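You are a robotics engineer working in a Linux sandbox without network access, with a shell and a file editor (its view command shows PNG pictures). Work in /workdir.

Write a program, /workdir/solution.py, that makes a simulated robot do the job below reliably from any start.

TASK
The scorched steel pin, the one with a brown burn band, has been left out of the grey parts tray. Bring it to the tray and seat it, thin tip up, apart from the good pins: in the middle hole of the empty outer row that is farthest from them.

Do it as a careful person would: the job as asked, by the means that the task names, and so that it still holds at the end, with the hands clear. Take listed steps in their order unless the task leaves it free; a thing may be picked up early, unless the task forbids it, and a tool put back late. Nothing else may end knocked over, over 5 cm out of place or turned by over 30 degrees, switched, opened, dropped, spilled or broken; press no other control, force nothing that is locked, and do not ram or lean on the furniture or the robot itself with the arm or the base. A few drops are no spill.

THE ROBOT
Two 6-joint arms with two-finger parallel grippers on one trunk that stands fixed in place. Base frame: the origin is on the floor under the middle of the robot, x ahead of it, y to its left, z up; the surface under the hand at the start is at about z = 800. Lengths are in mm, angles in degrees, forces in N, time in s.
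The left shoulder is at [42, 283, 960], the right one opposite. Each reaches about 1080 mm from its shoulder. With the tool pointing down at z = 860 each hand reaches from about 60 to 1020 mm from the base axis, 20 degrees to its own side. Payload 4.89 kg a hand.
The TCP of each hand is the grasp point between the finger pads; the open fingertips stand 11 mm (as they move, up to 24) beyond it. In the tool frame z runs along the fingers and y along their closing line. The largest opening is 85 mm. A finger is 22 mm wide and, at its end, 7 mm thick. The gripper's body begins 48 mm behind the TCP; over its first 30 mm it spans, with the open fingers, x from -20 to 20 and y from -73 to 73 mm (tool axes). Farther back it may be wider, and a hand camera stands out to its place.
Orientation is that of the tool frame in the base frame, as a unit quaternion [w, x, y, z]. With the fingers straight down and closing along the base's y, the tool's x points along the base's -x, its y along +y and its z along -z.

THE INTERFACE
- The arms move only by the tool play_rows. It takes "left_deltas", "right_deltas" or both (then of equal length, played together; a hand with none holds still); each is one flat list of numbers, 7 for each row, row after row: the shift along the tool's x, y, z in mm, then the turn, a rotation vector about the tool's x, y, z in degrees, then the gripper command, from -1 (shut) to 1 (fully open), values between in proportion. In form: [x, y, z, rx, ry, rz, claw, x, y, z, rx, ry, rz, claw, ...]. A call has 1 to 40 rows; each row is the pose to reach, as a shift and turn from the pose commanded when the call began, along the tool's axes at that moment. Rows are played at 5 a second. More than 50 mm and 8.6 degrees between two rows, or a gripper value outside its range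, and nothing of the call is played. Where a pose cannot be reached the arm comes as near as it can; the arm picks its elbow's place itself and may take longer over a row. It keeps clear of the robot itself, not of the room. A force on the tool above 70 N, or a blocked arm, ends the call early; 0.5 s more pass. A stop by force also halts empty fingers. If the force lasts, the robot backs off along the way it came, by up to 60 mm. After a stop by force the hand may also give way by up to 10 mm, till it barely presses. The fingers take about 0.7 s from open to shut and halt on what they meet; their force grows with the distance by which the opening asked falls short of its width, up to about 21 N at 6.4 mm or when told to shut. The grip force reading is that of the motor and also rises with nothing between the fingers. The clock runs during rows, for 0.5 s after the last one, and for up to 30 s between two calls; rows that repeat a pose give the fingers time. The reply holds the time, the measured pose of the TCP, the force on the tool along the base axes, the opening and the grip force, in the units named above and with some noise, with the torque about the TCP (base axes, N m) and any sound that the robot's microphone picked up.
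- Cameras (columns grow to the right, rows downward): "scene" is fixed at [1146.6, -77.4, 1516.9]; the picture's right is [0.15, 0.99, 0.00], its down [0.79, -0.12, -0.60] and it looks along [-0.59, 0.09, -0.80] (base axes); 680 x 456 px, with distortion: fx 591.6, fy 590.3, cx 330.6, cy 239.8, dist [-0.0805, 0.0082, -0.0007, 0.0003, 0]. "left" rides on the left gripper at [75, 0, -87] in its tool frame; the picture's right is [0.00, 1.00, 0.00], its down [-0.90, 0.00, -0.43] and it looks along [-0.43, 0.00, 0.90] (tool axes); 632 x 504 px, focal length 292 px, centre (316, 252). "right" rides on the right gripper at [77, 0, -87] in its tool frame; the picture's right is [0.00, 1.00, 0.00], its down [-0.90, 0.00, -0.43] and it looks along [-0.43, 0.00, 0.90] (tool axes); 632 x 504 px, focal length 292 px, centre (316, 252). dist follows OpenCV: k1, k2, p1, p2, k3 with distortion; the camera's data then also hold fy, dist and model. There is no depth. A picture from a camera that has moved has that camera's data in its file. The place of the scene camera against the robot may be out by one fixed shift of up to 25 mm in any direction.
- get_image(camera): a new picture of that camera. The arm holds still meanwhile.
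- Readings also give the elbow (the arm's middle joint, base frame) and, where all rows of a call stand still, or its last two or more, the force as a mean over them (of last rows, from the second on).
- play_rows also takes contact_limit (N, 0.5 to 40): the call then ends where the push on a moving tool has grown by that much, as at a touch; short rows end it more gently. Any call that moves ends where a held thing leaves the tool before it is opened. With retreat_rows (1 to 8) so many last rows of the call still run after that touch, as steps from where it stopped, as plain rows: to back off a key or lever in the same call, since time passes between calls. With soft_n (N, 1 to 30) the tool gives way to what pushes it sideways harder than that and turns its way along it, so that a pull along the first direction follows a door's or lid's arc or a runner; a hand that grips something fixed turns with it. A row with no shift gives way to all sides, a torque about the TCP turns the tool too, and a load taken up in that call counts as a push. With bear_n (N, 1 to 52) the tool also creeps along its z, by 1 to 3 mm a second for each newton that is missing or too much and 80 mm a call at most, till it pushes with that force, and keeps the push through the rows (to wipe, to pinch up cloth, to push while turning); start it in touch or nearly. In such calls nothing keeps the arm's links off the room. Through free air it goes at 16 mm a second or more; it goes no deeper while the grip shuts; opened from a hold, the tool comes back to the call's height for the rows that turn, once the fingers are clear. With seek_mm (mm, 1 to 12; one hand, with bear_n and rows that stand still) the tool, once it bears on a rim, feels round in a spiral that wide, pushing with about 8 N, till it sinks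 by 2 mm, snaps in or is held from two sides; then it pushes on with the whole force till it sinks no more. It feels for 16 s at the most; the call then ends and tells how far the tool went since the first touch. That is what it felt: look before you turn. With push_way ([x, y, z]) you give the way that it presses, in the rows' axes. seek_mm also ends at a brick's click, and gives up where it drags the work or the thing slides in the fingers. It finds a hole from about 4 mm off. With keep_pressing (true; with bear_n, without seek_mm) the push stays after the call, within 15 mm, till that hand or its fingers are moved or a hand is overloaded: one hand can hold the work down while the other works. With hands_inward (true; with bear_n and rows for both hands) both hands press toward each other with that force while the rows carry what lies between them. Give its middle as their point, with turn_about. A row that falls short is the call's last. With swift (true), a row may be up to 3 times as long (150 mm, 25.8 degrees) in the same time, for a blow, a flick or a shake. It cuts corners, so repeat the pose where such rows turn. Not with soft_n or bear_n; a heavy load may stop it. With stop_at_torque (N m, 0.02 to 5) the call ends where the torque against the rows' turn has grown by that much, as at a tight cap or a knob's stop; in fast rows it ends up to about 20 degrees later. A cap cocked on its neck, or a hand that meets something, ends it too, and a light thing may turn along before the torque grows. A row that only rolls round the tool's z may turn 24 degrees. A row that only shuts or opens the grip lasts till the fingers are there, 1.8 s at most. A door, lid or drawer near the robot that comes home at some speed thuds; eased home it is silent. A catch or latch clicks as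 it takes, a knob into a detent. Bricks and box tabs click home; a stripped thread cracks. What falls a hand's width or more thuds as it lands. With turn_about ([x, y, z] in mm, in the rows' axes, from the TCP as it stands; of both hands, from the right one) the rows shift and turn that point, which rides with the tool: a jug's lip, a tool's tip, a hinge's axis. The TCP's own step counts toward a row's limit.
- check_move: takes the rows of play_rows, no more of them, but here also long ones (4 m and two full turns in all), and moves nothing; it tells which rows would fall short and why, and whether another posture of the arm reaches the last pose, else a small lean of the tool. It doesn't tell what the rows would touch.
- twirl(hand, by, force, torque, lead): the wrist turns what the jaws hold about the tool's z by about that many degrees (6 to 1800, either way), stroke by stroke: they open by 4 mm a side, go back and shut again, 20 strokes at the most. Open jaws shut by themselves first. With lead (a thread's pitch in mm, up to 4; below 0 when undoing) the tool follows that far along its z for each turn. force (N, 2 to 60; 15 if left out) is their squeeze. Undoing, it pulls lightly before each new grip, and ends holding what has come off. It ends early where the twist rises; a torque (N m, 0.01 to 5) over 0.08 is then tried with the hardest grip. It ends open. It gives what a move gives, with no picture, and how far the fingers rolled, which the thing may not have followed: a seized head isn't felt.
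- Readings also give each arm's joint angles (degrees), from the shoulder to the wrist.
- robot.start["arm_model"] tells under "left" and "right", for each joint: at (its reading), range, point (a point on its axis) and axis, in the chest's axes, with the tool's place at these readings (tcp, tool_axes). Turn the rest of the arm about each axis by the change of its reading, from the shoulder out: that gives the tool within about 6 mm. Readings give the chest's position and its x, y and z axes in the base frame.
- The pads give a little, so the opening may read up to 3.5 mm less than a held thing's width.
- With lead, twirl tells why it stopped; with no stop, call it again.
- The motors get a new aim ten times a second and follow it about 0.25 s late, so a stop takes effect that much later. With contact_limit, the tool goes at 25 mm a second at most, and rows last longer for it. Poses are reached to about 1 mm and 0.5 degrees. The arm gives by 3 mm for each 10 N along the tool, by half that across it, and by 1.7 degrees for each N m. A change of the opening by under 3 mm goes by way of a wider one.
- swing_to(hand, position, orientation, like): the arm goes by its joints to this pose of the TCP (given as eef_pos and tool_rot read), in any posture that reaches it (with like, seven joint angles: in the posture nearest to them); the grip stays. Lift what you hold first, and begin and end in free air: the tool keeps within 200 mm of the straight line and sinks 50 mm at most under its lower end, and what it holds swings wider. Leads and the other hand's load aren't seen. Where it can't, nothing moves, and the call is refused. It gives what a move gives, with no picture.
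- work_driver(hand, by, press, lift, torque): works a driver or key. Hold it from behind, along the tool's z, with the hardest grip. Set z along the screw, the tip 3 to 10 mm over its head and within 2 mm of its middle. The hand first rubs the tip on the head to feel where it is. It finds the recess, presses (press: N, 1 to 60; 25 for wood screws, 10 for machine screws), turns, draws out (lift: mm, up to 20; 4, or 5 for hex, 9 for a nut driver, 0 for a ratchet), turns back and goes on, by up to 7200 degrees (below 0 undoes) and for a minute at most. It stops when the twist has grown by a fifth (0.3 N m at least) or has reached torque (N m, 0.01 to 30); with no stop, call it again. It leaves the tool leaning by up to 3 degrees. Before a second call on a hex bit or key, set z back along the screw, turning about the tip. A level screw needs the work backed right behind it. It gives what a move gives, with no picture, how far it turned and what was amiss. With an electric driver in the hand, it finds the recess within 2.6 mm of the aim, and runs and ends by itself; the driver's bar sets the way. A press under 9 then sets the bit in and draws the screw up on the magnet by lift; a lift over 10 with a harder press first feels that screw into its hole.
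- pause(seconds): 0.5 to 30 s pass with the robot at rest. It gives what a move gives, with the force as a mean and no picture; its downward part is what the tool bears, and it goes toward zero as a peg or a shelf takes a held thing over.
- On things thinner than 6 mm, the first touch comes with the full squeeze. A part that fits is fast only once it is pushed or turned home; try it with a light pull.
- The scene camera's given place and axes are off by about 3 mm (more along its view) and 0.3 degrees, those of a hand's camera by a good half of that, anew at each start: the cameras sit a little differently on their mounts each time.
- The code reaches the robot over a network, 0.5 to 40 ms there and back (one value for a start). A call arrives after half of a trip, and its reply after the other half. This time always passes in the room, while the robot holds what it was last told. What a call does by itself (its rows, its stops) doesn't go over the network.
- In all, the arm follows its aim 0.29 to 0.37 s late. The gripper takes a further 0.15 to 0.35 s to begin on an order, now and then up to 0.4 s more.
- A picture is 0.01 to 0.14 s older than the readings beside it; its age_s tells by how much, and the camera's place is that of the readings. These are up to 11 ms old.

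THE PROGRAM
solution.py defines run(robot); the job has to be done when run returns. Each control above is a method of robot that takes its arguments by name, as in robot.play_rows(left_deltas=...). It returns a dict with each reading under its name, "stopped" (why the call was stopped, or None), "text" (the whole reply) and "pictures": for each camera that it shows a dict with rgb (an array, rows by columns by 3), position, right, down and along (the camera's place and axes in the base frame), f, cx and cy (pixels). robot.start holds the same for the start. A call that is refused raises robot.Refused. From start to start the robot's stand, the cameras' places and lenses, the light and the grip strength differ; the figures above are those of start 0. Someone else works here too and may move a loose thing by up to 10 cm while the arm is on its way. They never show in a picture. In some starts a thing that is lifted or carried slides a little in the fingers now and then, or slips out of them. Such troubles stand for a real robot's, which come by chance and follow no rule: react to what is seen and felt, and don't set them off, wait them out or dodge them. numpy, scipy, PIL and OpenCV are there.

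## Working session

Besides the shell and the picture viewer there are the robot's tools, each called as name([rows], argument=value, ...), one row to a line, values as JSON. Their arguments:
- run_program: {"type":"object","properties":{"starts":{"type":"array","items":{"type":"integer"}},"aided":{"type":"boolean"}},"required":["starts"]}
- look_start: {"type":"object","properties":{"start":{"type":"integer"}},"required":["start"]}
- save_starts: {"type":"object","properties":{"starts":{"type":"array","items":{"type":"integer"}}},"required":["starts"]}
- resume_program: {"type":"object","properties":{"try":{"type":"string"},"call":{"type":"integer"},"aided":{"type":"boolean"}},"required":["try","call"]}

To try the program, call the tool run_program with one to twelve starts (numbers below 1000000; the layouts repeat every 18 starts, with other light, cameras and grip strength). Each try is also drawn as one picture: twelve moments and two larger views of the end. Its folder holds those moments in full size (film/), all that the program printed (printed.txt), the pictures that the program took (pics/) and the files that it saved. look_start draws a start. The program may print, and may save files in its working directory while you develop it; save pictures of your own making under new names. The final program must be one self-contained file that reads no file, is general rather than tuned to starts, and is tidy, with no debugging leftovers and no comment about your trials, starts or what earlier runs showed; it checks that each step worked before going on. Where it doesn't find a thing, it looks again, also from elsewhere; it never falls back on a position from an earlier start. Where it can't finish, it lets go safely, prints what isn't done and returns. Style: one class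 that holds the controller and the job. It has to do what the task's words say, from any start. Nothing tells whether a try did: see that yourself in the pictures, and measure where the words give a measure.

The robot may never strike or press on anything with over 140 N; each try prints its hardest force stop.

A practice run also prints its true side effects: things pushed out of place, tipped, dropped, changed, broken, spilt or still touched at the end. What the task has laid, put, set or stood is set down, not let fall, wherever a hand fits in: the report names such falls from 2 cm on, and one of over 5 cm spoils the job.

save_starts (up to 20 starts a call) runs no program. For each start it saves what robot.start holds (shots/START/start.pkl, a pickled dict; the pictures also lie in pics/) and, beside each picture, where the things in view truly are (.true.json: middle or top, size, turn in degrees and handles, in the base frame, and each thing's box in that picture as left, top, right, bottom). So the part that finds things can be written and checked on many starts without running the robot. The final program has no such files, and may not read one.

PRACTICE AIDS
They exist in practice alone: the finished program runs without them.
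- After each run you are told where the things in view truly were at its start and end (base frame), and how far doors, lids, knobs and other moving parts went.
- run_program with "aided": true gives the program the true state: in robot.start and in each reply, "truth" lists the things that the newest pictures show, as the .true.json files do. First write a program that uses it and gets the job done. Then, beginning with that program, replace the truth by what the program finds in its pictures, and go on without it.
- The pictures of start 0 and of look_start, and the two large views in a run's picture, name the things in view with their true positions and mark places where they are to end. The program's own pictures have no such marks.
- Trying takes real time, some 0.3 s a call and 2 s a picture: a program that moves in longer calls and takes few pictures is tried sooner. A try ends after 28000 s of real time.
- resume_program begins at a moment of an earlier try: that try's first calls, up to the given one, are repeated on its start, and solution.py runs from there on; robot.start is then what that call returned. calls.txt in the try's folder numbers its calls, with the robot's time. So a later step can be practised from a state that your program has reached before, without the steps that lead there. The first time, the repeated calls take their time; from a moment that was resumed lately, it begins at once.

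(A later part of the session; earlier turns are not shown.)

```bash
            if self.update_tray(view):
                seated = SimpleNamespace(foot=self.tray.origin - HOLE_DEPTH * UP, axis=UP)
                pin = self.fit_pin(view, seated, heading(0.0), (4, 0.5, 0.5), (1.5, 1.5))
                if pin.match > 0.55 and np.linalg.norm(pin.foot - seated.foot) < 3.5:
                    return True
        return False

    # ---------------------------------------------------------------- moving

    def pose(self, hand="left"):
        w, x, y, z = self.state[f"{hand}_tool_rot"]
        return np.array(self.state[f"{hand}_eef_pos"], float), Rotation.from_quat([x, y, z, w]).as_matrix()

    def origin_of_rows(self, hand):
        """Rows count from the measured pose, unless the arm has fallen short of its last aim."""
        (place, axes), (aim_place, aim_axes) = self.pose(hand), self.aim[hand]
        near = np.linalg.norm(place - aim_place) < 8 and np.linalg.norm(rotation_vector(axes.T @ aim_axes)) < 3
        return (place, axes) if near else (aim_place, aim_axes)

    def play(self, poses, hand="left", **options):
        """Play the poses as rows. Returns whether a touch that was asked for ended them."""
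        claw = 2 * self.opening / FULL_OPENING - 1 if hand == "left" else 1.0
        for first in range(0, len(poses), 40):
            place, axes = self.origin_of_rows(hand)
            rows = [[*axes.T @ (p - place), *rotation_vector(axes.T @ a), claw] for p, a in poses[first:first + 40]]
            self.state = self.robot.play_rows(**{f"{hand}_deltas": np.ravel(rows).tolist()}, **options)
            stopped = self.state["stopped"]
            self.aim[hand] = self.pose(hand) if stopped or "bear_n" in options else poses[first + len(rows) - 1]
            if self.held is not None:
                self.last_seen = self.held_pin().foot + BAND_MIDDLE * self.held_pin().axis
                if self.state["left_width"] < max(2.5, self.held.width - 12) or "left the tool" in (stopped or ""):
                    self.held = None
                    self.last_seen[2] = self.bench_z
                    raise RuntimeError("the pin slipped out of the fingers")
            if stopped and not options:
                raise RuntimeError(stopped)
            if stopped:
                return True
        return False

    def follow(self, waypoints, step=30.0, hand="left", **options):
        """Go in straight lines through the waypoints. Returns whether a touch that was asked for ended the move."""
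        place, axes = self.origin_of_rows(hand)
        poses = []
        for next_place, next_axes in waypoints:
            shift, swing = next_place - place, rotation_vector(axes.T @ next_axes)
            count = int(np.ceil(max(np.linalg.norm(shift) / step, np.linalg.norm(swing) / 7.5, 0.1)))
            poses += [(place + shift * k / count, axes @ rotation(swing * k / count)) for k in range(1, count + 1)]
            place, axes = next_place, next_axes
        if self.play(poses + poses[-1:], hand, **options):
            return True
        reached_place, reached_axes = self.pose(hand)
        if np.linalg.norm(reached_place - place) > 8 or np.linalg.norm(rotation_vector(axes.T @ reached_axes)) > 3:
            raise RuntimeError("the arm fell short of its aim")
        return False

    def move(self, place, axes=None, hand="left", **options):
        return self.follow([(place, self.pose(hand)[1] if axes is None else axes)], hand=hand, **options)

    def settle(self, place, axes, tolerance):
        """A short move, repeated until the hand is there."""
        for _ in range(3):
            at_place, at_axes = self.pose()
            if np.linalg.norm(at_place - place) < tolerance and np.linalg.norm(rotation_vector(at_axes.T @ axes)) < 0.7:
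                return
            self.move(place, axes, step=8)

    def set_opening(self, opening):
        self.opening = opening
        self.play([self.origin_of_rows("left")] * 5)

    def travel(self, place, axes, opening=None):
        """Go to a pose by a way that keeps clear of things, rising over them only as far as it must."""
        start_place, start_axes = self.pose()
        opening = self.opening if opening is None else opening
        widest = max(opening, self.state["left_width"])
        step = 30.0 if self.held is None else 20.0
        top = max(start_place[2], place[2])
        for level in (-np.inf, top, top + 20, top + 50, top + 100, top + 180):
            ends = [(np.append(p[:2], max(p[2], level)), a) for p, a in ((start_place, start_axes), (place, axes))]
            way = self.way_between(*ends, widest, step)
            if way is not None:
                if level > start_place[2] + 1:
                    self.move(*ends[0], step=step)
                self.opening = opening
                self.follow(way + [(place, axes)], step)
                return
        raise RuntimeError("there is no free way for the arm")

    def way_between(self, start, end, opening, step):
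        """Poses from start to end, turning as the joints' ranges allow, or None if something is in the way."""
        first, last = self.joints_for(*start, margin=0.0), self.joints_for(*end, margin=0.0)
        if first is None or last is None:
            return None
        count = int(np.ceil(max(np.linalg.norm(end[0] - start[0]) / (0.9 * step), np.abs(last - first).max() / 6, 1)))
        for straight in (True, False):
            way = []
            for share in np.arange(1, count + 1) / count:
                joints = first + share * (last - first)
                place, axes = self.forward(joints)[:2]
                if straight:
                    place = start[0] + share * (end[0] - start[0])
                if not self.is_free(place, axes, opening, seed=joints):
                    break
                way.append((place, axes))
            else:
                return way[:-1] + [end]
        return None

    # ---------------------------------------------------------------- the arm and what is in its way

    def forward(self, joints):
        """The tool's pose at these joint angles, with a point on each joint's axis and that axis."""
        turned, shift, points, axes = np.eye(3), np.zeros(3), [], []
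        for point, axis, angle in zip(self.arm.points, self.arm.axes, joints - self.arm.home):
            points.append(turned @ point + shift)
            axes.append(turned @ axis)
            turned = turned @ rotation(axis * angle)
            shift = points[-1] - turned @ point
        return turned @ self.arm.tcp + shift, turned @ self.arm.tool, np.array(points), np.array(axes)

    def joints_for(self, place, axes, seed=None, margin=4.0):
        """Joint angles for a pose in the arm's starting posture, clear of limits and singular poses, or None."""
        joints = np.array(self.arm.home if seed is None else seed)
        for _ in range(40):
            at_place, at_axes, points, spins = self.forward(joints)
            miss = np.concatenate([place - at_place, 200 * np.radians(rotation_vector(axes @ at_axes.T))])
            if np.linalg.norm(miss) < 0.2:
                if seed is None:
                    joints[5] = (joints[5] + 180) % 360 - 180
                inside = np.all((joints > self.arm.limits[:, 0] + margin) & (joints < self.arm.limits[:, 1] - margin))
                return joints if inside and joints[2] > 4 * margin and abs(joints[4] - 90) < 85 - 4 * margin else None
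            jacobian = np.vstack([np.cross(spins, at_place - points).T, 200 * spins.T])
            change = np.degrees(jacobian.T @ np.linalg.solve(jacobian @ jacobian.T + 25 * np.eye(6), miss))
            joints += change * min(1.0, 15 / np.abs(change).max())
        return None

    def plate(self):
        return SimpleNamespace(middle=self.hole_at(self.tray, ((ROWS - 1) / 2, 0)), yaw=self.tray.yaw,
                               half=PLATE_HALF, top=self.tray.origin[2])

    def obstacles(self):
        boxes = [SimpleNamespace(middle=np.array([DOORWAY_X + 1000, y + 1000 * np.sign(y), 0]), yaw=0.0,
                                 half=np.array([1000, 1000]), top=3000.0) for y in DOORWAY_Y]
        if self.rack is not None:
            boxes.append(self.rack)
        if self.tray is not None:
            plate, first = self.plate(), self.tray.first_filled_row
            boxes += [plate, SimpleNamespace(middle=plate.middle, yaw=plate.yaw, half=HANDLES_HALF, top=plate.top),
                      SimpleNamespace(middle=self.hole_at(self.tray, ((first + ROWS - 1) / 2, 0)), yaw=plate.yaw,
                                      half=np.array([(ROWS - first) * ROW_PITCH, COLUMNS * COLUMN_PITCH]) / 2,
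                                      top=plate.top + PIN_LENGTH - HOLE_DEPTH + 5)]
        return boxes

    def clearance(self, points):
        gaps = points[:, 2] - self.bench_z
        for box in self.obstacles():
            beside, above = box_distance(box, points), points[:, 2] - box.top
            gaps = np.minimum(gaps, np.hypot(np.maximum(beside, 0), np.maximum(above, 0))
                              + np.minimum(np.maximum(beside, above), 0))
        return gaps

    @staticmethod
    def hand_shape(opening):
        """Balls (x, y, z in the tool's frame, radius) that cover the fingers, the body, the camera and the wrist."""
        tip, half = finger_reach(opening), opening / 2
        balls = [(x, side * (half + y), tip - back, 2.0) for x in (-PAD_HALF, 0, PAD_HALF) for side in (-1, 1)
                 for y, back in ((0, 0), (7, 0), (8, 10), (9, 20), (11, 30), (14, 38), (24, 50))]
        balls += [(x, side * y, z, 5.0) for x in (-19, 19) for side in (-1, 1)
                  for y, z in ((half + 30, -40), (68, -55), (68, -75), (30, -50))]
        balls += [(x, y, z, 4.0) for x in (-60, 62, 102) for y in (-20, 0, 20) for z in (-75, -118)]
        return np.array(balls + [(0, 0, z, 48.0) for z in (-110, -150, -195, -240, -260)])

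    def is_free(self, place, axes, opening=None, with_pin=True, seed=None):
        """Whether the arm reaches the pose with the hand, the held pin and its links clear of things."""
        balls = self.hand_shape(self.state["left_width"] if opening is None else opening)
        if with_pin and self.held is not None:
            balls = np.vstack([balls, [(*self.held.foot + s * self.held.axis, 9.0) for s in (5, 25, 45, 62)]])
        if np.any(self.clearance(place + balls[:, :3] @ axes.T) < balls[:, 3]):
            return False
        joints = self.joints_for(place, axes, seed, 4.0 if seed is None else 2.0)
        if joints is None:
            return False
        points, spins = self.forward(joints)[2:]
        links = np.vstack([np.linspace(points[2], points[3], 6), np.linspace(points[3], points[4], 3),
                           np.linspace(points[4], points[5], 3), points[3] + 20 * unit(points[3] - points[4]),
                           points[4] - 20 * unit(points[5] - points[4])])
        return bool(np.all(self.clearance(links) > 60))

    # ---------------------------------------------------------------- pictures

    def look(self, camera="left", fingers_as_marks=False):
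        picture = self.robot.get_image(camera=camera)["pictures"][camera]
        view = self.view_of(picture, None if camera == "scene" else self.state[f"{camera}_width"])
        if camera == "left":
            if fingers_as_marks:
                self.sight_fingertips(view)
            if self.picture_shifts:
                view.centre += np.median(self.picture_shifts, axis=0)
            self.update_rack(view)
        return view

    def sight_fingertips(self, view):
        """Note how far the fingertips show from where they should: the camera sits a little off on its mount."""
        place, axes = self.pose()
        half, tip = view.opening / 2, finger_reach(view.opening)
        offsets = np.arange(-12, 12.1, 0.25)

        def darkening(marks, way, shift):
            pixels = self.project(view, place + np.array(marks) @ axes.T) + shift + offsets[:, None, None] * way
            drop = (self.sample(view.tone, pixels - way) - self.sample(view.tone, pixels + way)).mean(axis=1)
            return offsets[np.argmax(drop)] * way, drop.max()

        down, clarity = darkening([(9.8, side * (half + y), tip) for side in (-1, 1) for y in (1.5, 3, 4.5)],
                                  np.array([0.0, 1.0]), 0.0)
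        sides = [darkening([(x, side * half, tip) for x in (7, 4, 1, -2, -5)], np.array([side, 0.0]), down)
                 for side in (-1, 1)]
        if min(clarity, sides[0][1], sides[1][1]) > 0.15 and abs(sides[0][0][0] - sides[1][0][0]) < 4.5:
            self.picture_shifts.append(down + (sides[0][0] + sides[1][0]) / 2)

@@VISION@@
    def update_tray(self, view):
        """Refine the tray's pose from a close view. Returns whether its holes still show where they belong."""
        discs = self.dark_discs(view, self.tray.origin[2] - CHAMFER)
        tray, cells = self.fit_lattice(view, discs, self.tray)
        if len(cells) < max(COLUMNS, 0.6 * len(discs)) or np.linalg.norm(tray.origin - self.tray.origin) > 9:
            return False
        if np.sum((cells[:, 0] < 0) | (np.abs(cells[:, 1]) > COLUMNS // 2)) > 1:
            return False
        rim = [(0, column) for column in range(-6, 7)] + [(row, end) for row in (1, 2) for end in (-6, 6)]
        evidence = self.hole_evidence(view, self.hole_at(tray, rim))
        if np.sum(evidence[:COLUMNS] > 0) < 3 or np.sum(evidence[[0, *range(COLUMNS - 1, COLUMNS + 4)]] < -0.5) > 1:
            return False
        self.tray.origin, self.tray.yaw = tray.origin, tray.yaw
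        return True

    def update_rack(self, view):
        """Keep the blue rack's outline up to date: it covers the places that show blue both low and high."""
        pixels = [self.project(view, self.floor + (self.bench_z + z) * UP) for z in (3.0, RACK_HEIGHT)]
        seen = self.in_sight(view, pixels[0]) & self.in_sight(view, pixels[1])
        blue = np.maximum(*(self.sample(view.brown, spots) for spots in pixels)) < -0.55
        self.blue_floor[seen] = blue[seen]
        filled = cv2.morphologyEx(self.blue_floor, cv2.MORPH_CLOSE, np.ones((7, 7), np.uint8))
        count, labels, stats, _ = cv2.connectedComponentsWithStats(filled)
        if count > 1 and stats[1:, cv2.CC_STAT_AREA].max() > 100:
            cells = self.floor[labels == 1 + np.argmax(stats[1:, cv2.CC_STAT_AREA])]
            middle, size, yaw = cv2.minAreaRect(cells[:, :2].astype(np.float32))
            self.rack = SimpleNamespace(middle=np.append(middle, 0.0), yaw=yaw, half=np.array(size) / 2 + 3,
                                        top=self.bench_z + RACK_HEIGHT)


def run(robot):
    PinSeater(robot).run()
E
python3 - <<'E'
v=open('dev/vision.py').read()
v=v[v.index("    @staticmethod\n    def view_of"):v.index("    def plate_distance")]
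v=v.replace(" / EDGE_NOISE","").replace("HELD_PLAY","(2.5, 2, 2.5)")
v=v.replace("self.plate_distance(bands)","box_distance(self.plate(), bands)")
v=v.replace("""                guess = SimpleNamespace(foot=feet[index], axis=axes[index])
                if standing:
                    pin = self.fit_pin(view, guess, heading(0.0), (0.3, 5, 5), (0.5, 0.5))
                else:
                    pin = self.fit_pin(view, guess, np.cross(UP, guess.axis), (5, 5, 0.1), (0.2, 10))
                pin.likeness = self.pin_likeness(view, pin.foot[None], pin.axis[None])[0]
                pin.standing, pin.rest_z = standing, z
                if pin.likeness > 0.5 and pin.match > 0.35 and (best is None or pin.match > best.match):
                    best = pin
        return best
""","""                pin = self.refit_pin(view, SimpleNamespace(foot=feet[index], axis=axes[index], standing=standing))
                clear = pin.match > 0.6 and self.pin_likeness(view, pin.foot[None], pin.axis[None])[0] > 0.4
                if clear and (best is None or pin.match > best.match):
                    best = pin
        return best

    def refit_pin(self, view, pin):
        \"\"\"Fit a pin that lies or stands at a known height.\"\"\"
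        if pin.standing:
            fitted = self.fit_pin(view, pin, heading(0.0), (0.3, 5, 5), (0.5, 0.5))
        else:
            fitted = self.fit_pin(view, pin, np.cross(UP, pin.axis), (5, 5, 0.1), (0.2, 10))
        fitted.standing = pin.standing
        return fitted
""")
v=v.replace("""        axes = heading(np.array([tray.yaw, tray.yaw + 90.0]))
        return tray.origin + (np.asarray(cells) * [ROW_PITCH, COLUMN_PITCH]) @ axes""","""        return tray.origin + (np.asarray(cells) * [ROW_PITCH, COLUMN_PITCH]) @ level_axes(tray.yaw)""")
v=v.replace("heading(np.array([tray.yaw, tray.yaw + 90.0])).T","level_axes(tray.yaw).T")
v=v.replace("""        return SimpleNamespace(origin=holes[row, first + COLUMNS // 2], yaw=(tray.yaw + 90.0 * (1 - inward)) % 360)""",
"""        return SimpleNamespace(origin=holes[row, first + COLUMNS // 2], yaw=(tray.yaw + 90.0 * (1 - inward)) % 360,
                               first_filled_row=min(np.abs(np.flatnonzero(filled >= 3) - row).min(), ROWS - 3))""")
v=v.replace("""        return self.fit_pin(view, expected, closing, (2.5, 2, 2.5), (4, 0.3), SimpleNamespace(foot=feet[best], axis=axes[best]))""","""        start = SimpleNamespace(foot=feet[best], axis=axes[best])
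        return self.fit_pin(view, expected, closing, (2.5, 2, 2.5), (4, 0.3), start)""")
s=open('solution_clean.py').read().replace("@@VISION@@\n",v)
open('solution_clean.py','w').write(s)
E
cat > dev/wrap.py <<'E'


# ---- development logging ----
import time as _time, traceback as _tb
_LOG=[]
def _fmt(x):
    if isinstance(x,SimpleNamespace): return '{'+' '.join(f'{k}={_fmt(v)}' for k,v in vars(x).items() if k not in('axes','level_axes','way') and np.size(v)<5)+'}' if not hasattr(x,'tone') else 'view'
    if isinstance(x,np.ndarray): return str(np.round(x,2 if np.abs(x).max()<=1 else 1).tolist()).replace(' ','') if x.size<5 else 'A'
    if isinstance(x,float): return f'{x:.2f}'
    return str(x)[:60]
def _wrap(name):
    f=getattr(PinSeater,name)
    def g(self,*a,**k):
        t0=_time.process_time()
        try: r=f(self,*a,**k)
        except Exception as e:
            _LOG.append(f"{self.state['t']} {name} !! {e}"); raise
        x=''
        if name in('measure_held_pin','insert','line_up'): x=_fmt(self.held)+' foot-goal '+_fmt(self.held_pin().foot-self.tray.origin)
        if name in('update_tray','find_tray'): x=_fmt(self.tray)+' rack '+_fmt(self.rack)
        if name=='look': x=f"{a} {k} n={self.robot.n} w={self.state['left_width']} shifts={[_fmt(s) for s in self.picture_shifts[-2:]] if k else ''} "+self.robot.tr
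        if name=='play': x=f"n={self.robot.n} rows={len(a[0])} {k} at {self.state['left_eef_pos']} F{self.state['left_wrist_force']} w{self.state['left_width']} q7 {self.state['left_joint angles'][-1]} {(self.state['stopped'] or '')[:70]}"
        _LOG.append(f"{self.state['t']} {name} -> {_fmt(r)} {x} [{_time.process_time()-t0:.1f}s]"); return r
    setattr(PinSeater,name,g)
for _n in 'look play spot_pin spot_tray find_tray choose_grip close_in fit_held_pin measure_held_pin update_tray line_up insert is_seated lay_down'.split(): _wrap(_n)
class _R:
    def __init__(s,r): s.r=r; s.start=r.start; s.Refused=r.Refused; s.n=0; s.tr=''
    def play_rows(s,**k): s.n+=1; return s.r.play_rows(**k)
    def get_image(s,**k):
        s.n+=1; r=s.r.get_image(**k)
        s.tr=' '.join(f"TRUE {t['centre']} {t.get('yaw')} {t.get('tilt')}" for t in r.get('truth',[]) if t['name']=='scorched pin'); return r
def _setup(robot): pass
#SETUP
def run(robot):
    r=_R(robot)
    try:
        _setup(r); PinSeater(r).run()
    except Exception: print(_tb.format_exc()); raise
    finally: open('log.txt','w').write('\n'.join(_LOG))
E
cat solution_clean.py dev/wrap.py > solution.py; python3 -m pyflakes solution_clean.py 2>&1 | head; wc -l solution_clean.py; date
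```

```text
python3.13: No module named pyflakes
1077 solution_clean.py
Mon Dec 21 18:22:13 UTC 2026
```

run_program(starts=[1,3])

```text
start 1: the program ran to its end; ended at 65 s after 36 calls; force stops 0; side effects: none; picture: runs/007_start1/film.png
truly, at the start (base frame, mm): scorched pin middle [848.0, 100.0, 806.0], turned -90.0 degrees; tray front row centre hole top [925.0, -176.0, 823.0], turned -89.0 degrees; pin rack middle [815.0, 220.0, 812.0], turned -90.0 degrees
truly, at the end (base frame, mm): scorched pin middle [925.0, -175.0, 855.0], turned 24.0 degrees; tray front row centre hole top [925.0, -176.0, 823.0], turned -89.0 degrees; parts tray middle [1052.0, -169.0, 820.0], turned -89.0 degrees; pin rack middle [815.0, 220.0, 812.0], turned -90.0 degrees; steel pin middle [1115.0, -112.0, 855.0], turned 78.0 degrees; steel pin middle [1115.0, -132.0, 855.0], turned 115.0 degrees; steel pin middle [1115.0, -92.0, 855.0], turned 41.0 degrees; steel pin middle [1116.0, -153.0, 855.0], turned 152.0 degrees; steel pin middle [1114.0, -71.0, 855.0], turned 4.0 degrees; steel pin middle [1116.0, -173.0, 855.0], turned -171.0 degrees; steel pin middle [1116.0, -193.0, 855.0], turned -134.0 degrees; steel pin middle [1147.0, -111.0, 855.0], turned 68.0 degrees; steel pin middle [1147.0, -132.0, 855.0], turned 105.0 degrees; steel pin middle [1147.0, -91.0, 855.0], turned 31.0 degrees; steel pin middle [1148.0, -152.0, 855.0], turned 142.0 degrees; steel pin middle [1146.0, -71.0, 855.0], turned -6.0 degrees
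The scorched pin is seated, tip up, in the middle of the outer row.

start 3: the program ran to its end; ended at 95 s after 54 calls; force stops 0; side effects: none; picture: runs/007_start3/film.png
truly, at the start (base frame, mm): scorched pin middle [798.0, 150.0, 806.0], turned -90.0 degrees; tray front row centre hole top [875.0, -126.0, 823.0], turned -89.0 degrees; pin rack middle [765.0, 270.0, 812.0], turned -90.0 degrees
truly, at the end (base frame, mm): scorched pin middle [875.0, -126.0, 855.0], turned 83.0 degrees; tray front row centre hole top [875.0, -126.0, 823.0], turned -89.0 degrees; parts tray middle [1002.0, -119.0, 820.0], turned -89.0 degrees; steel pin middle [1065.0, -62.0, 855.0], turned 78.0 degrees; steel pin middle [1065.0, -82.0, 855.0], turned 115.0 degrees; steel pin middle [1065.0, -42.0, 855.0], turned 41.0 degrees; steel pin middle [1066.0, -103.0, 855.0], turned 152.0 degrees; steel pin middle [1064.0, -21.0, 855.0], turned 4.0 degrees; steel pin middle [1066.0, -123.0, 855.0], turned -171.0 degrees; steel pin middle [1067.0, -143.0, 855.0], turned -134.0 degrees; steel pin middle [1097.0, -61.0, 855.0], turned 68.0 degrees; steel pin middle [1097.0, -82.0, 855.0], turned 105.0 degrees; steel pin middle [1097.0, -41.0, 855.0], turned 31.0 degrees; steel pin middle [1098.0, -102.0, 855.0], turned 142.0 degrees; steel pin middle [1096.0, -21.0, 855.0], turned -6.0 degrees; steel pin middle [1098.0, -122.0, 855.0], turned 179.0 degrees
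truly, parts that move: spray bottle trigger turns from 0 (shut) to 20 (open) degrees: -0 at the start, -0 to -0 on the way, -0 at the end
Setback: the pin is no longer where it was seen
Setback: the pin slipped out of the fingers
The scorched pin is seated, tip up, in the middle of the outer row.
```

```bash
cd /workdir && ls && ls runs | tail -20 && sed -n 1,420p solution_clean.py
```

```text
dev
pics
runs
shots
solution.py
solution_clean.py
start0
002_start1
003_start6
004_start1
005_start1
006_start0
006_start10
006_start11
006_start12
006_start2
006_start3
006_start4
006_start5
006_start6
006_start7
006_start8
006_start9
007_start1
007_start3
"""Seat the scorched pin, thin tip up, in the parts tray's outer row farthest from the good pins.

The left hand grips the lying pin with a lean, so that it can turn the pin upright and still stay
above the tray. A pin that lies awkwardly is first laid down in the open. Lengths are in mm and
angles in degrees. A step that fails raises RuntimeError, and the job goes on from a fresh look.
"""
from types import SimpleNamespace

import cv2
import numpy as np
from scipy.optimize import least_squares
from scipy.spatial.transform import Rotation

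UP = np.array([0.0, 0.0, 1.0])

# The room: the bench's rough height, where things are looked for, and the doorway the arm keeps to.
BENCH_Z = 800.0
WORK_AREA = np.array([[480.0, -400.0], [1250.0, 460.0]])
DOORWAY_X, DOORWAY_Y = 570.0, (-370.0, 480.0)

# The pin, measured along its axis from the blunt foot.
PIN_RADIUS, BAND_RADIUS, TIP_RADIUS = 6.0, 5.6, 2.15
FOOT_BEVEL, BAND_FROM, BAND_TO, TIP_FROM, TIP_TO, PIN_LENGTH = 1.2, 29.0, 42.0, 47.0, 64.4, 65.0
BAND_MIDDLE = (BAND_FROM + BAND_TO) / 2

# The tray: ROWS rows of COLUMNS chamfered holes in a plate with two handles.
ROWS, COLUMNS, ROW_PITCH, COLUMN_PITCH = 9, 13, 31.75, 20.32
TRAY_HEIGHT, HOLE_DEPTH, CHAMFER = 39.0, 16.0, 2.2
PLATE_HALF, HANDLES_HALF = np.array([142.5, 179.0]), np.array([72.0, 217.0])
RACK_HEIGHT = 25.0

# The grip for seating: the fingers' lean on the lying pin, the place on it, and the pads' reach past its axis.
GRIP_LEAN, GRIP_ALONG, GRIP_DEPTH = 30.0, 36.5, 5.3
PAD_HALF, FULL_OPENING, PICK_OPENING = 11.0, 85.0, 32.0

MAX_ATTEMPTS = 12


def unit(vector):
    return vector / np.maximum(np.linalg.norm(vector, axis=-1, keepdims=True), 1e-9)


def heading(angle):
    """Level unit vectors at the given angles from the base's x."""
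    angle = np.radians(angle)
    return np.stack([np.cos(angle), np.sin(angle), np.zeros_like(angle)], axis=-1)


def level_axes(yaw):
    return heading(np.array([yaw, yaw + 90.0]))


def bearing(vector):
    return float(np.degrees(np.arctan2(vector[1], vector[0])))


def rotation(vector):
    """The matrix of a rotation vector in degrees."""
    return cv2.Rodrigues(np.radians(np.asarray(vector, float)))[0]


def rotation_vector(matrix):
    return Rotation.from_matrix(matrix).as_rotvec(degrees=True)


def hand_axes(azimuth, lean, roll=0.0):
    """Fingers leaning from straight down toward the azimuth; at roll 0 the camera is underneath."""
    return Rotation.from_euler("ZYZ", [azimuth, 180.0 - lean, roll], degrees=True).as_matrix()


def finger_reach(opening):
    """How far the fingertips stand beyond the TCP; their linkage swings them forward as they shut."""
    return float(np.sqrt(57.15 ** 2 - (opening / 2 - 4.6) ** 2)) - 32.8


def box_distance(box, points):
    """Level distance of points from an upright box, negative within its outline."""
    local = np.abs((points - box.middle) @ level_axes(box.yaw).T) - box.half
    return np.linalg.norm(np.maximum(local, 0), axis=-1) + np.minimum(local.max(axis=-1), 0)


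class PinSeater:
    """The controller and the job."""

    def __init__(self, robot):
        self.robot = robot
        self.state = robot.start
        self.aim = {hand: self.pose(hand) for hand in ("left", "right")}
        self.opening = FULL_OPENING
        self.bench_z = BENCH_Z
        self.tray = None
        self.rack = None
        self.held = None
        self.last_seen = None
        self.picture_shifts = []
        x, y = np.meshgrid(*(np.arange(low, high, 3.0) for low, high in WORK_AREA.T), indexing="ij")
        self.floor = np.stack([x, y, np.zeros_like(x)], axis=-1)
        self.blue_floor = np.zeros(x.shape, np.uint8)

        model, chest = robot.start["arm_model"]["left"], np.array(robot.start["chest position"])
        self.turning = [index for index, (low, high) in enumerate(model["range"]) if high > low]
        self.arm = SimpleNamespace(
            home=np.array(model["at"])[self.turning], limits=np.array(model["range"])[self.turning],
            points=np.array(model["point"])[self.turning] + chest, axes=unit(np.array(model["axis"])[self.turning]),
            tcp=np.array(model["tcp"]) + chest, tool=np.array(model["tool_axes"]).T)
        place, axes = self.pose()
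        camera = robot.start["pictures"]["left"]
        self.camera_place = axes.T @ (camera["position"] - place)
        self.camera_sight = axes.T @ unit(np.array(camera["along"]) - 0.25 * np.array(camera["down"]))

    # ---------------------------------------------------------------- the job

    def run(self):
        for _ in range(MAX_ATTEMPTS):
            try:
                if self.attempt():
                    self.withdraw()
                    print("The scorched pin is seated, tip up, in the middle of the outer row.")
                    return
            except (RuntimeError, self.robot.Refused) as setback:
                print(f"Setback: {setback}")
                self.let_go()
        self.withdraw()
        print("Not done: the scorched pin is not seated in the tray.")

    def attempt(self):
        """Take the job on from how things stand. Returns whether the pin is seen to be seated."""
        if self.tray is None:
            self.park_right_hand()
            self.find_tray()
        pin = self.find_pin()
        if pin.standing and np.linalg.norm((pin.foot - self.tray.origin)[:2]) < 8 and self.is_seated():
            return True
        if not self.pick_up(pin).for_seating:
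            self.lay_down()
            return False
        if not pin.standing:
            self.turn_upright()
        self.bring_to_goal()
        self.insert()
        self.release()
        if not self.is_seated():
            raise RuntimeError("the pin doesn't show seated in its hole")
        return True

    def park_right_hand(self):
        """Draw the idle hand back from the doorway."""
        place, axes = self.pose("right")
        self.move(np.minimum(place, [DOORWAY_X - 100, -250, np.inf]), axes, hand="right")

    def find_tray(self):
        for x, y, z, azimuth in ((860, -90, 190, -15), (880, -110, 160, -25), (810, -30, 220, -20),
                                 (900, -40, 200, -5), (780, -120, 190, -20), (860, 80, 220, 0)):
            place, axes = np.array([x, y, self.bench_z + z], float), hand_axes(azimuth, 30)
            if self.is_free(place, axes):
                self.travel(place, axes)
                tray = self.spot_tray(self.look())
                if tray is not None:
                    self.tray = tray
                    return
        raise RuntimeError("the tray's empty outer row wasn't found")

    def find_pin(self):
        """The pin as seen from close by; other cameras and other places are tried until it shows."""
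        for place, distance in self.places_to_look():
            for _ in range(3):
                pin = self.spot_pin(self.look()) if self.go_look_at(place, distance) else None
                if pin is None:
                    break
                band = pin.foot + BAND_MIDDLE * pin.axis
                self.last_seen = band
                if distance < 250 and np.linalg.norm(band - place) < 45:
                    return pin
                place, distance = band, 200
        raise RuntimeError("the scorched pin wasn't found")

    def places_to_look(self):
        if self.last_seen is None:
            pictures = self.robot.start["pictures"]
            views = (self.view_of(pictures[name], None if name == "scene" else FULL_OPENING)
                     for name in ("left", "scene", "right"))
        else:
            yield self.last_seen, 220
            yield self.last_seen, 340
            views = (self.look(name) for name in ("scene", "right"))
        for view in views:
            pin = self.spot_pin(view)
            if pin is not None:
                yield pin.foot + BAND_MIDDLE * pin.axis, 200
        grid = np.array([(x, y, self.bench_z) for x in (600, 720, 840, 960, 1080) for y in (-240, -80, 80, 240)], float)
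        around = self.tray.origin if self.last_seen is None else self.last_seen
        for place in grid[np.argsort(np.linalg.norm(grid - around, axis=1))]:
            yield place, 260

    def go_look_at(self, point, distance):
        """Bring the hand camera to that distance from the point, looking down as steeply as reach allows."""
        ahead = bearing(point - self.arm.points[0])
        for lean in (5, 20, 35, 50):
            for azimuth in (0.0, ahead, ahead - 30):
                axes = hand_axes(azimuth, lean)
                place = point - axes @ (self.camera_place + distance * self.camera_sight)
                if self.is_free(place - 10 * UP, axes, FULL_OPENING):
                    self.travel(place, axes, FULL_OPENING)
                    return True
        return False

    # ---------------------------------------------------------------- picking up and laying down

    def pick_up(self, pin):
        """Grip the pin, looking again at each stage of the approach, and lift it. Returns the grip used."""
        for _ in range(4):
            grip = self.choose_grip(pin)
            self.travel(grip.place + 35 * grip.way, grip.axes, grip.opening)
            seen = self.spot_pin(self.look(fingers_as_marks=True))
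            if seen is None:
                raise RuntimeError("the pin is no longer where it was seen")
            self.last_seen = seen.foot + BAND_MIDDLE * seen.axis
            same = np.linalg.norm(seen.foot - pin.foot) < 8 and seen.axis @ pin.axis > 0.995
            pin = seen
            if same:
                break
        else:
            raise RuntimeError("the pin doesn't lie still")
        planned, grip = grip, self.choose_grip(pin, grip)
        if np.linalg.norm(rotation_vector(planned.axes.T @ grip.axes)) > 15:
            self.travel(grip.place + 35 * grip.way, grip.axes, grip.opening)
        pin = self.close_in(pin, grip)
        place, axes = self.pose()
        self.set_opening(grip.width - 12)
        if abs(self.state["left_width"] - grip.width + 0.7) > 2.5:
            self.set_opening(grip.opening)
            raise RuntimeError("the fingers didn't close on the pin as planned")
        foot, axis = axes.T @ (pin.foot - place), axes.T @ pin.axis
        if grip.width < PIN_LENGTH:
            foot, axis = foot * [1, 0, 1], unit(axis * [1, 0, 1])
        self.held = SimpleNamespace(foot=foot, axis=axis, width=self.state["left_width"],
                                    level_axes=hand_axes(0, GRIP_LEAN) if pin.standing else axes)
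        if not pin.standing:
            self.slide_clear(pin)
        self.move(self.pose()[0] + (35 if pin.standing else 25) * UP, step=8)
        return grip

    def grips(self, pin):
        """Ways to grip the pin, the best first: (axes, place along the pin, width, opening, fit for seating)."""
        thickness = 2 * PIN_RADIUS
        if pin.standing:
            for azimuth in (-55, -40, -70, -20, 0, 25, -90, 50):
                yield hand_axes(azimuth, 90 - GRIP_LEAN, 180), GRIP_ALONG, thickness, PICK_OPENING, True
            return
        azimuth = bearing(-pin.axis)
        for opening in (PICK_OPENING, 22.0):
            yield hand_axes(azimuth, GRIP_LEAN), GRIP_ALONG, thickness, opening, True
        for lean in (0, 15, -15, 30, -30, 45, -45):
            for along in (22.0, 34.0, 10.0):
                for opening in (PICK_OPENING, 22.0):
                    for roll in (0, 180):
                        yield hand_axes(azimuth, lean, roll), along, thickness, opening, False
        for lean in (0, 15, -15, 30, -30):
            for roll in (0, 180):
                yield hand_axes(azimuth + 90, lean, roll), PIN_LENGTH / 2, PIN_LENGTH, 76.0, False

    def choose_grip(self, pin, earlier=None):
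        """The best grip that the hand has room for, keeping to the earlier choice where that still fits."""
        options = list(enumerate(self.grips(pin)))
        if earlier is not None:
            options.insert(0, options[earlier.rank])
        for rank, (axes, along, width, opening, for_seating) in options:
            place = pin.foot + along * pin.axis - axes @ self.pad_point(axes, width, pin.standing)
            way = -axes[:, 2] if pin.standing else UP
            fits = all(self.is_free(place + back * way, axes, opening) for back in (3.0, 20.0, 35.0))
            grip = SimpleNamespace(rank=rank, place=place, axes=axes, way=way, width=width, opening=opening,
                                   along=along, for_seating=for_seating)
            if fits and (for_seating or self.resting_pose(axes, axes.T @ (pin.foot - place), axes.T @ pin.axis, opening)):
                return grip
        raise RuntimeError("the hand has no room to grip the pin where it lies")

    @staticmethod
    def pad_point(axes, width, standing):
        """The point of the pads, in the tool's frame, that meets the pin's axis; their lowest corner clears the bench."""
        slope = hand_axes(0, GRIP_LEAN)[2] if standing else axes[2]
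        x = -0.55 * PAD_HALF * np.clip(slope[0] / 0.25, -1, 1)
        return np.array([x, 0.0, finger_reach(width) + (GRIP_DEPTH - (PAD_HALF - abs(x)) * abs(slope[0])) / slope[2]])

    def close_in(self, pin, grip):
        """Set the open fingers round the pin, feeling for what it lies on. Returns the pin as seen from there."""
        self.settle(grip.place + 22 * grip.way, grip.axes, 1.0)
        if self.move(grip.place + (0 if pin.standing else 5) * grip.way, step=4, contact_limit=4):
            raise RuntimeError("the fingers met something on their way to the pin")
        height = grip.place[2]
        if not pin.standing:
            if not self.move(grip.place - 12 * UP, step=1, contact_limit=3):
                raise RuntimeError("the fingers felt nothing under the pin")
            swing = (finger_reach(grip.width) - finger_reach(grip.opening)) * -grip.axes[2, 2]
            height = self.pose()[0][2] + swing + PIN_RADIUS - GRIP_DEPTH
            pin.foot = pin.foot + (height - grip.place[2]) * UP
            self.move(np.append(grip.place[:2], height + 0.5))
        view = self.look(fingers_as_marks=True)
        seen = self.refit_pin(view, pin)
        if seen.match < 0.5 or np.linalg.norm(seen.foot - pin.foot) > 7:
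            raise RuntimeError("the pin doesn't show between the fingers")
        self.settle(np.append((grip.place + seen.foot + grip.along * (seen.axis - pin.axis) - pin.foot)[:2], height),
                    grip.axes, 0.7)
        return seen

    def slide_clear(self, pin):
        """Draw a pin that lies against or partly under something out into the open before lifting it."""
        points = pin.foot + np.linspace(0, PIN_LENGTH, 6)[:, None] * pin.axis
        ways = heading(np.arange(0, 360, 15.0))
        if self.clearance(points + 12 * UP).min() > 9:
            return
        for length in range(10, 80, 10):
            gaps = [self.clearance(points + 12 * UP + length * way).min() for way in ways]
            if max(gaps) > 12:
                if self.move(self.pose()[0] + UP + length * ways[np.argmax(gaps)], step=4, contact_limit=8):
                    raise RuntimeError("the pin is caught on something")
                return

    def open_spots(self):
        """Places on the bench in front of the goal's row, toward the working hand's side."""
        inward, sideways = level_axes(self.tray.yaw)
        for out, aside in ((105, 190), (105, 130), (105, 60), (80, 240), (105, -10)):
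            spot = self.tray.origin - out * inward + aside * np.sign(sideways[1]) * sideways
            spot[2] = self.bench_z
            if self.clearance(spot[None] + 30 * UP)[0] > 29:
                yield spot

    def resting_pose(self, axes, foot, axis, opening):
        """A pose that lays a pin, held level with these axes, in the open with its tip toward the robot."""
        for spot in self.open_spots():
            for azimuth in (-10, -35, 15, -60, 35):
                turned = rotation((azimuth - bearing(-axes @ axis)) * UP) @ axes
                place = spot + PIN_RADIUS * UP - turned @ (foot + PIN_LENGTH / 2 * axis)
                next_axes = hand_axes(azimuth, GRIP_LEAN)
                if (self.is_free(place + 8 * UP, turned, opening, with_pin=False)
                        and self.is_free(spot + 30 * UP, next_axes, PICK_OPENING, with_pin=False)):
                    return place, turned
        return None

    def lay_down(self):
        held = self.held
        pose = self.resting_pose(held.level_axes, held.foot, held.axis, held.width + 12)
        if pose is None:
            raise RuntimeError("there is no room to lay the pin down")
        place, axes = pose
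        self.travel(place + 22 * UP, axes)
        if not self.move(place + 5 * UP, step=3, contact_limit=3):
            self.move(place - 12 * UP, step=1, contact_limit=3)
        self.last_seen = self.held_pin().foot + BAND_MIDDLE * self.held_pin().axis
        self.held = None
        self.set_opening(min(held.width + 14, FULL_OPENING))
        self.move(self.pose()[0] + 40 * UP, step=10)

    def let_go(self):
        """After a setback: lay the pin down if it is still held, and lift the hand clear."""
        try:
            if self.held is not None:
                self.move(self.pose()[0] + 25 * UP, step=8)
                self.lay_down()
                return
        except (RuntimeError, self.robot.Refused) as setback:
            print(f"Setback: {setback}")
        try:
            if self.held is not None:
                self.move(self.pose()[0] - 150 * UP, step=4, contact_limit=3)
                self.held = None
            self.set_opening(max(self.state["left_width"] + 12 * (self.opening < 22), 22))
            self.move(self.pose()[0] + 50 * UP, step=10)
        except (RuntimeError, self.robot.Refused) as setback:
            print(f"Setback: {setback}")

    def withdraw(self):
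        place, axes = self.pose()
        try:
            self.move(np.array([min(place[0], DOORWAY_X + 180), place[1], max(place[2], self.bench_z + 200)]), axes)
        except (RuntimeError, self.robot.Refused) as setback:
            print(f"The hand didn't withdraw fully: {setback}")

    # ---------------------------------------------------------------- seating

    def held_pin(self):
        place, axes = self.pose()
        return SimpleNamespace(foot=place + axes @ self.held.foot, axis=axes @ self.held.axis)

    def upright_pose(self, foot, azimuth):
        """The hand's pose that holds the pin upright with its foot there."""
        axes = hand_axes(azimuth, 90 - GRIP_LEAN, 180)
        axes = rotation(np.degrees(np.cross(axes @ self.held.axis, UP))) @ axes
        return foot - axes @ self.held.foot, axes

    def seating_azimuth(self):
        """Fingers nearly along the row, where the camera sees the tip against the plain plate."""
        for angle in (-65, -55, -45, -30, 0, 30, 55):
            azimuth = self.tray.yaw + angle
            axes = hand_axes(azimuth, 90 - GRIP_LEAN, 180)
            place = self.tray.origin + (GRIP_ALONG - HOLE_DEPTH) * UP - axes @ self.pad_point(axes, 12.0, True)
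            if all(self.is_free(place + rise * UP, axes, 26.0, with_pin=False) for rise in (4, 40)):
                return azimuth
        raise RuntimeError("the goal hole is out of reach")

    def measure_held_pin(self, view):
        """Note how the pin now sits in the fingers, and whether it can still be seated from that grip."""
        place, axes = self.pose()
        expected = self.held_pin()
        pin = self.fit_held_pin(view, expected, axes[:, 1])
        if pin.match < 0.55:
            raise RuntimeError("the pin doesn't show properly in the fingers")
        ends = [self.project(view, p.foot + np.outer([0, PIN_LENGTH], p.axis)) for p in (expected, pin)]
        share = 1.0 if np.abs(ends[1] - ends[0]).max() > 2.0 else 0.5
        self.held.foot = self.held.foot + share * axes.T @ (pin.foot - expected.foot)
        self.held.axis = unit(self.held.axis + share * axes.T @ (pin.axis - expected.axis))
        lowest_corner = np.array([-PAD_HALF, 0.0, finger_reach(12.0)])
        lean = np.degrees(np.arctan2(-self.held.axis[2], self.held.axis[0]))
        if (lowest_corner - self.held.foot) @ self.held.axis < 11 or abs(lean - GRIP_LEAN) > 12:
            raise RuntimeError("the pin has slid too far in the fingers")

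    def turn_upright(self):
        """Turn the pin tip up, low over the open bench."""
        for spot in self.open_spots():
            for azimuth in (-45, -60, -30):
                place, axes = self.upright_pose(spot + 25 * UP, azimuth)
```

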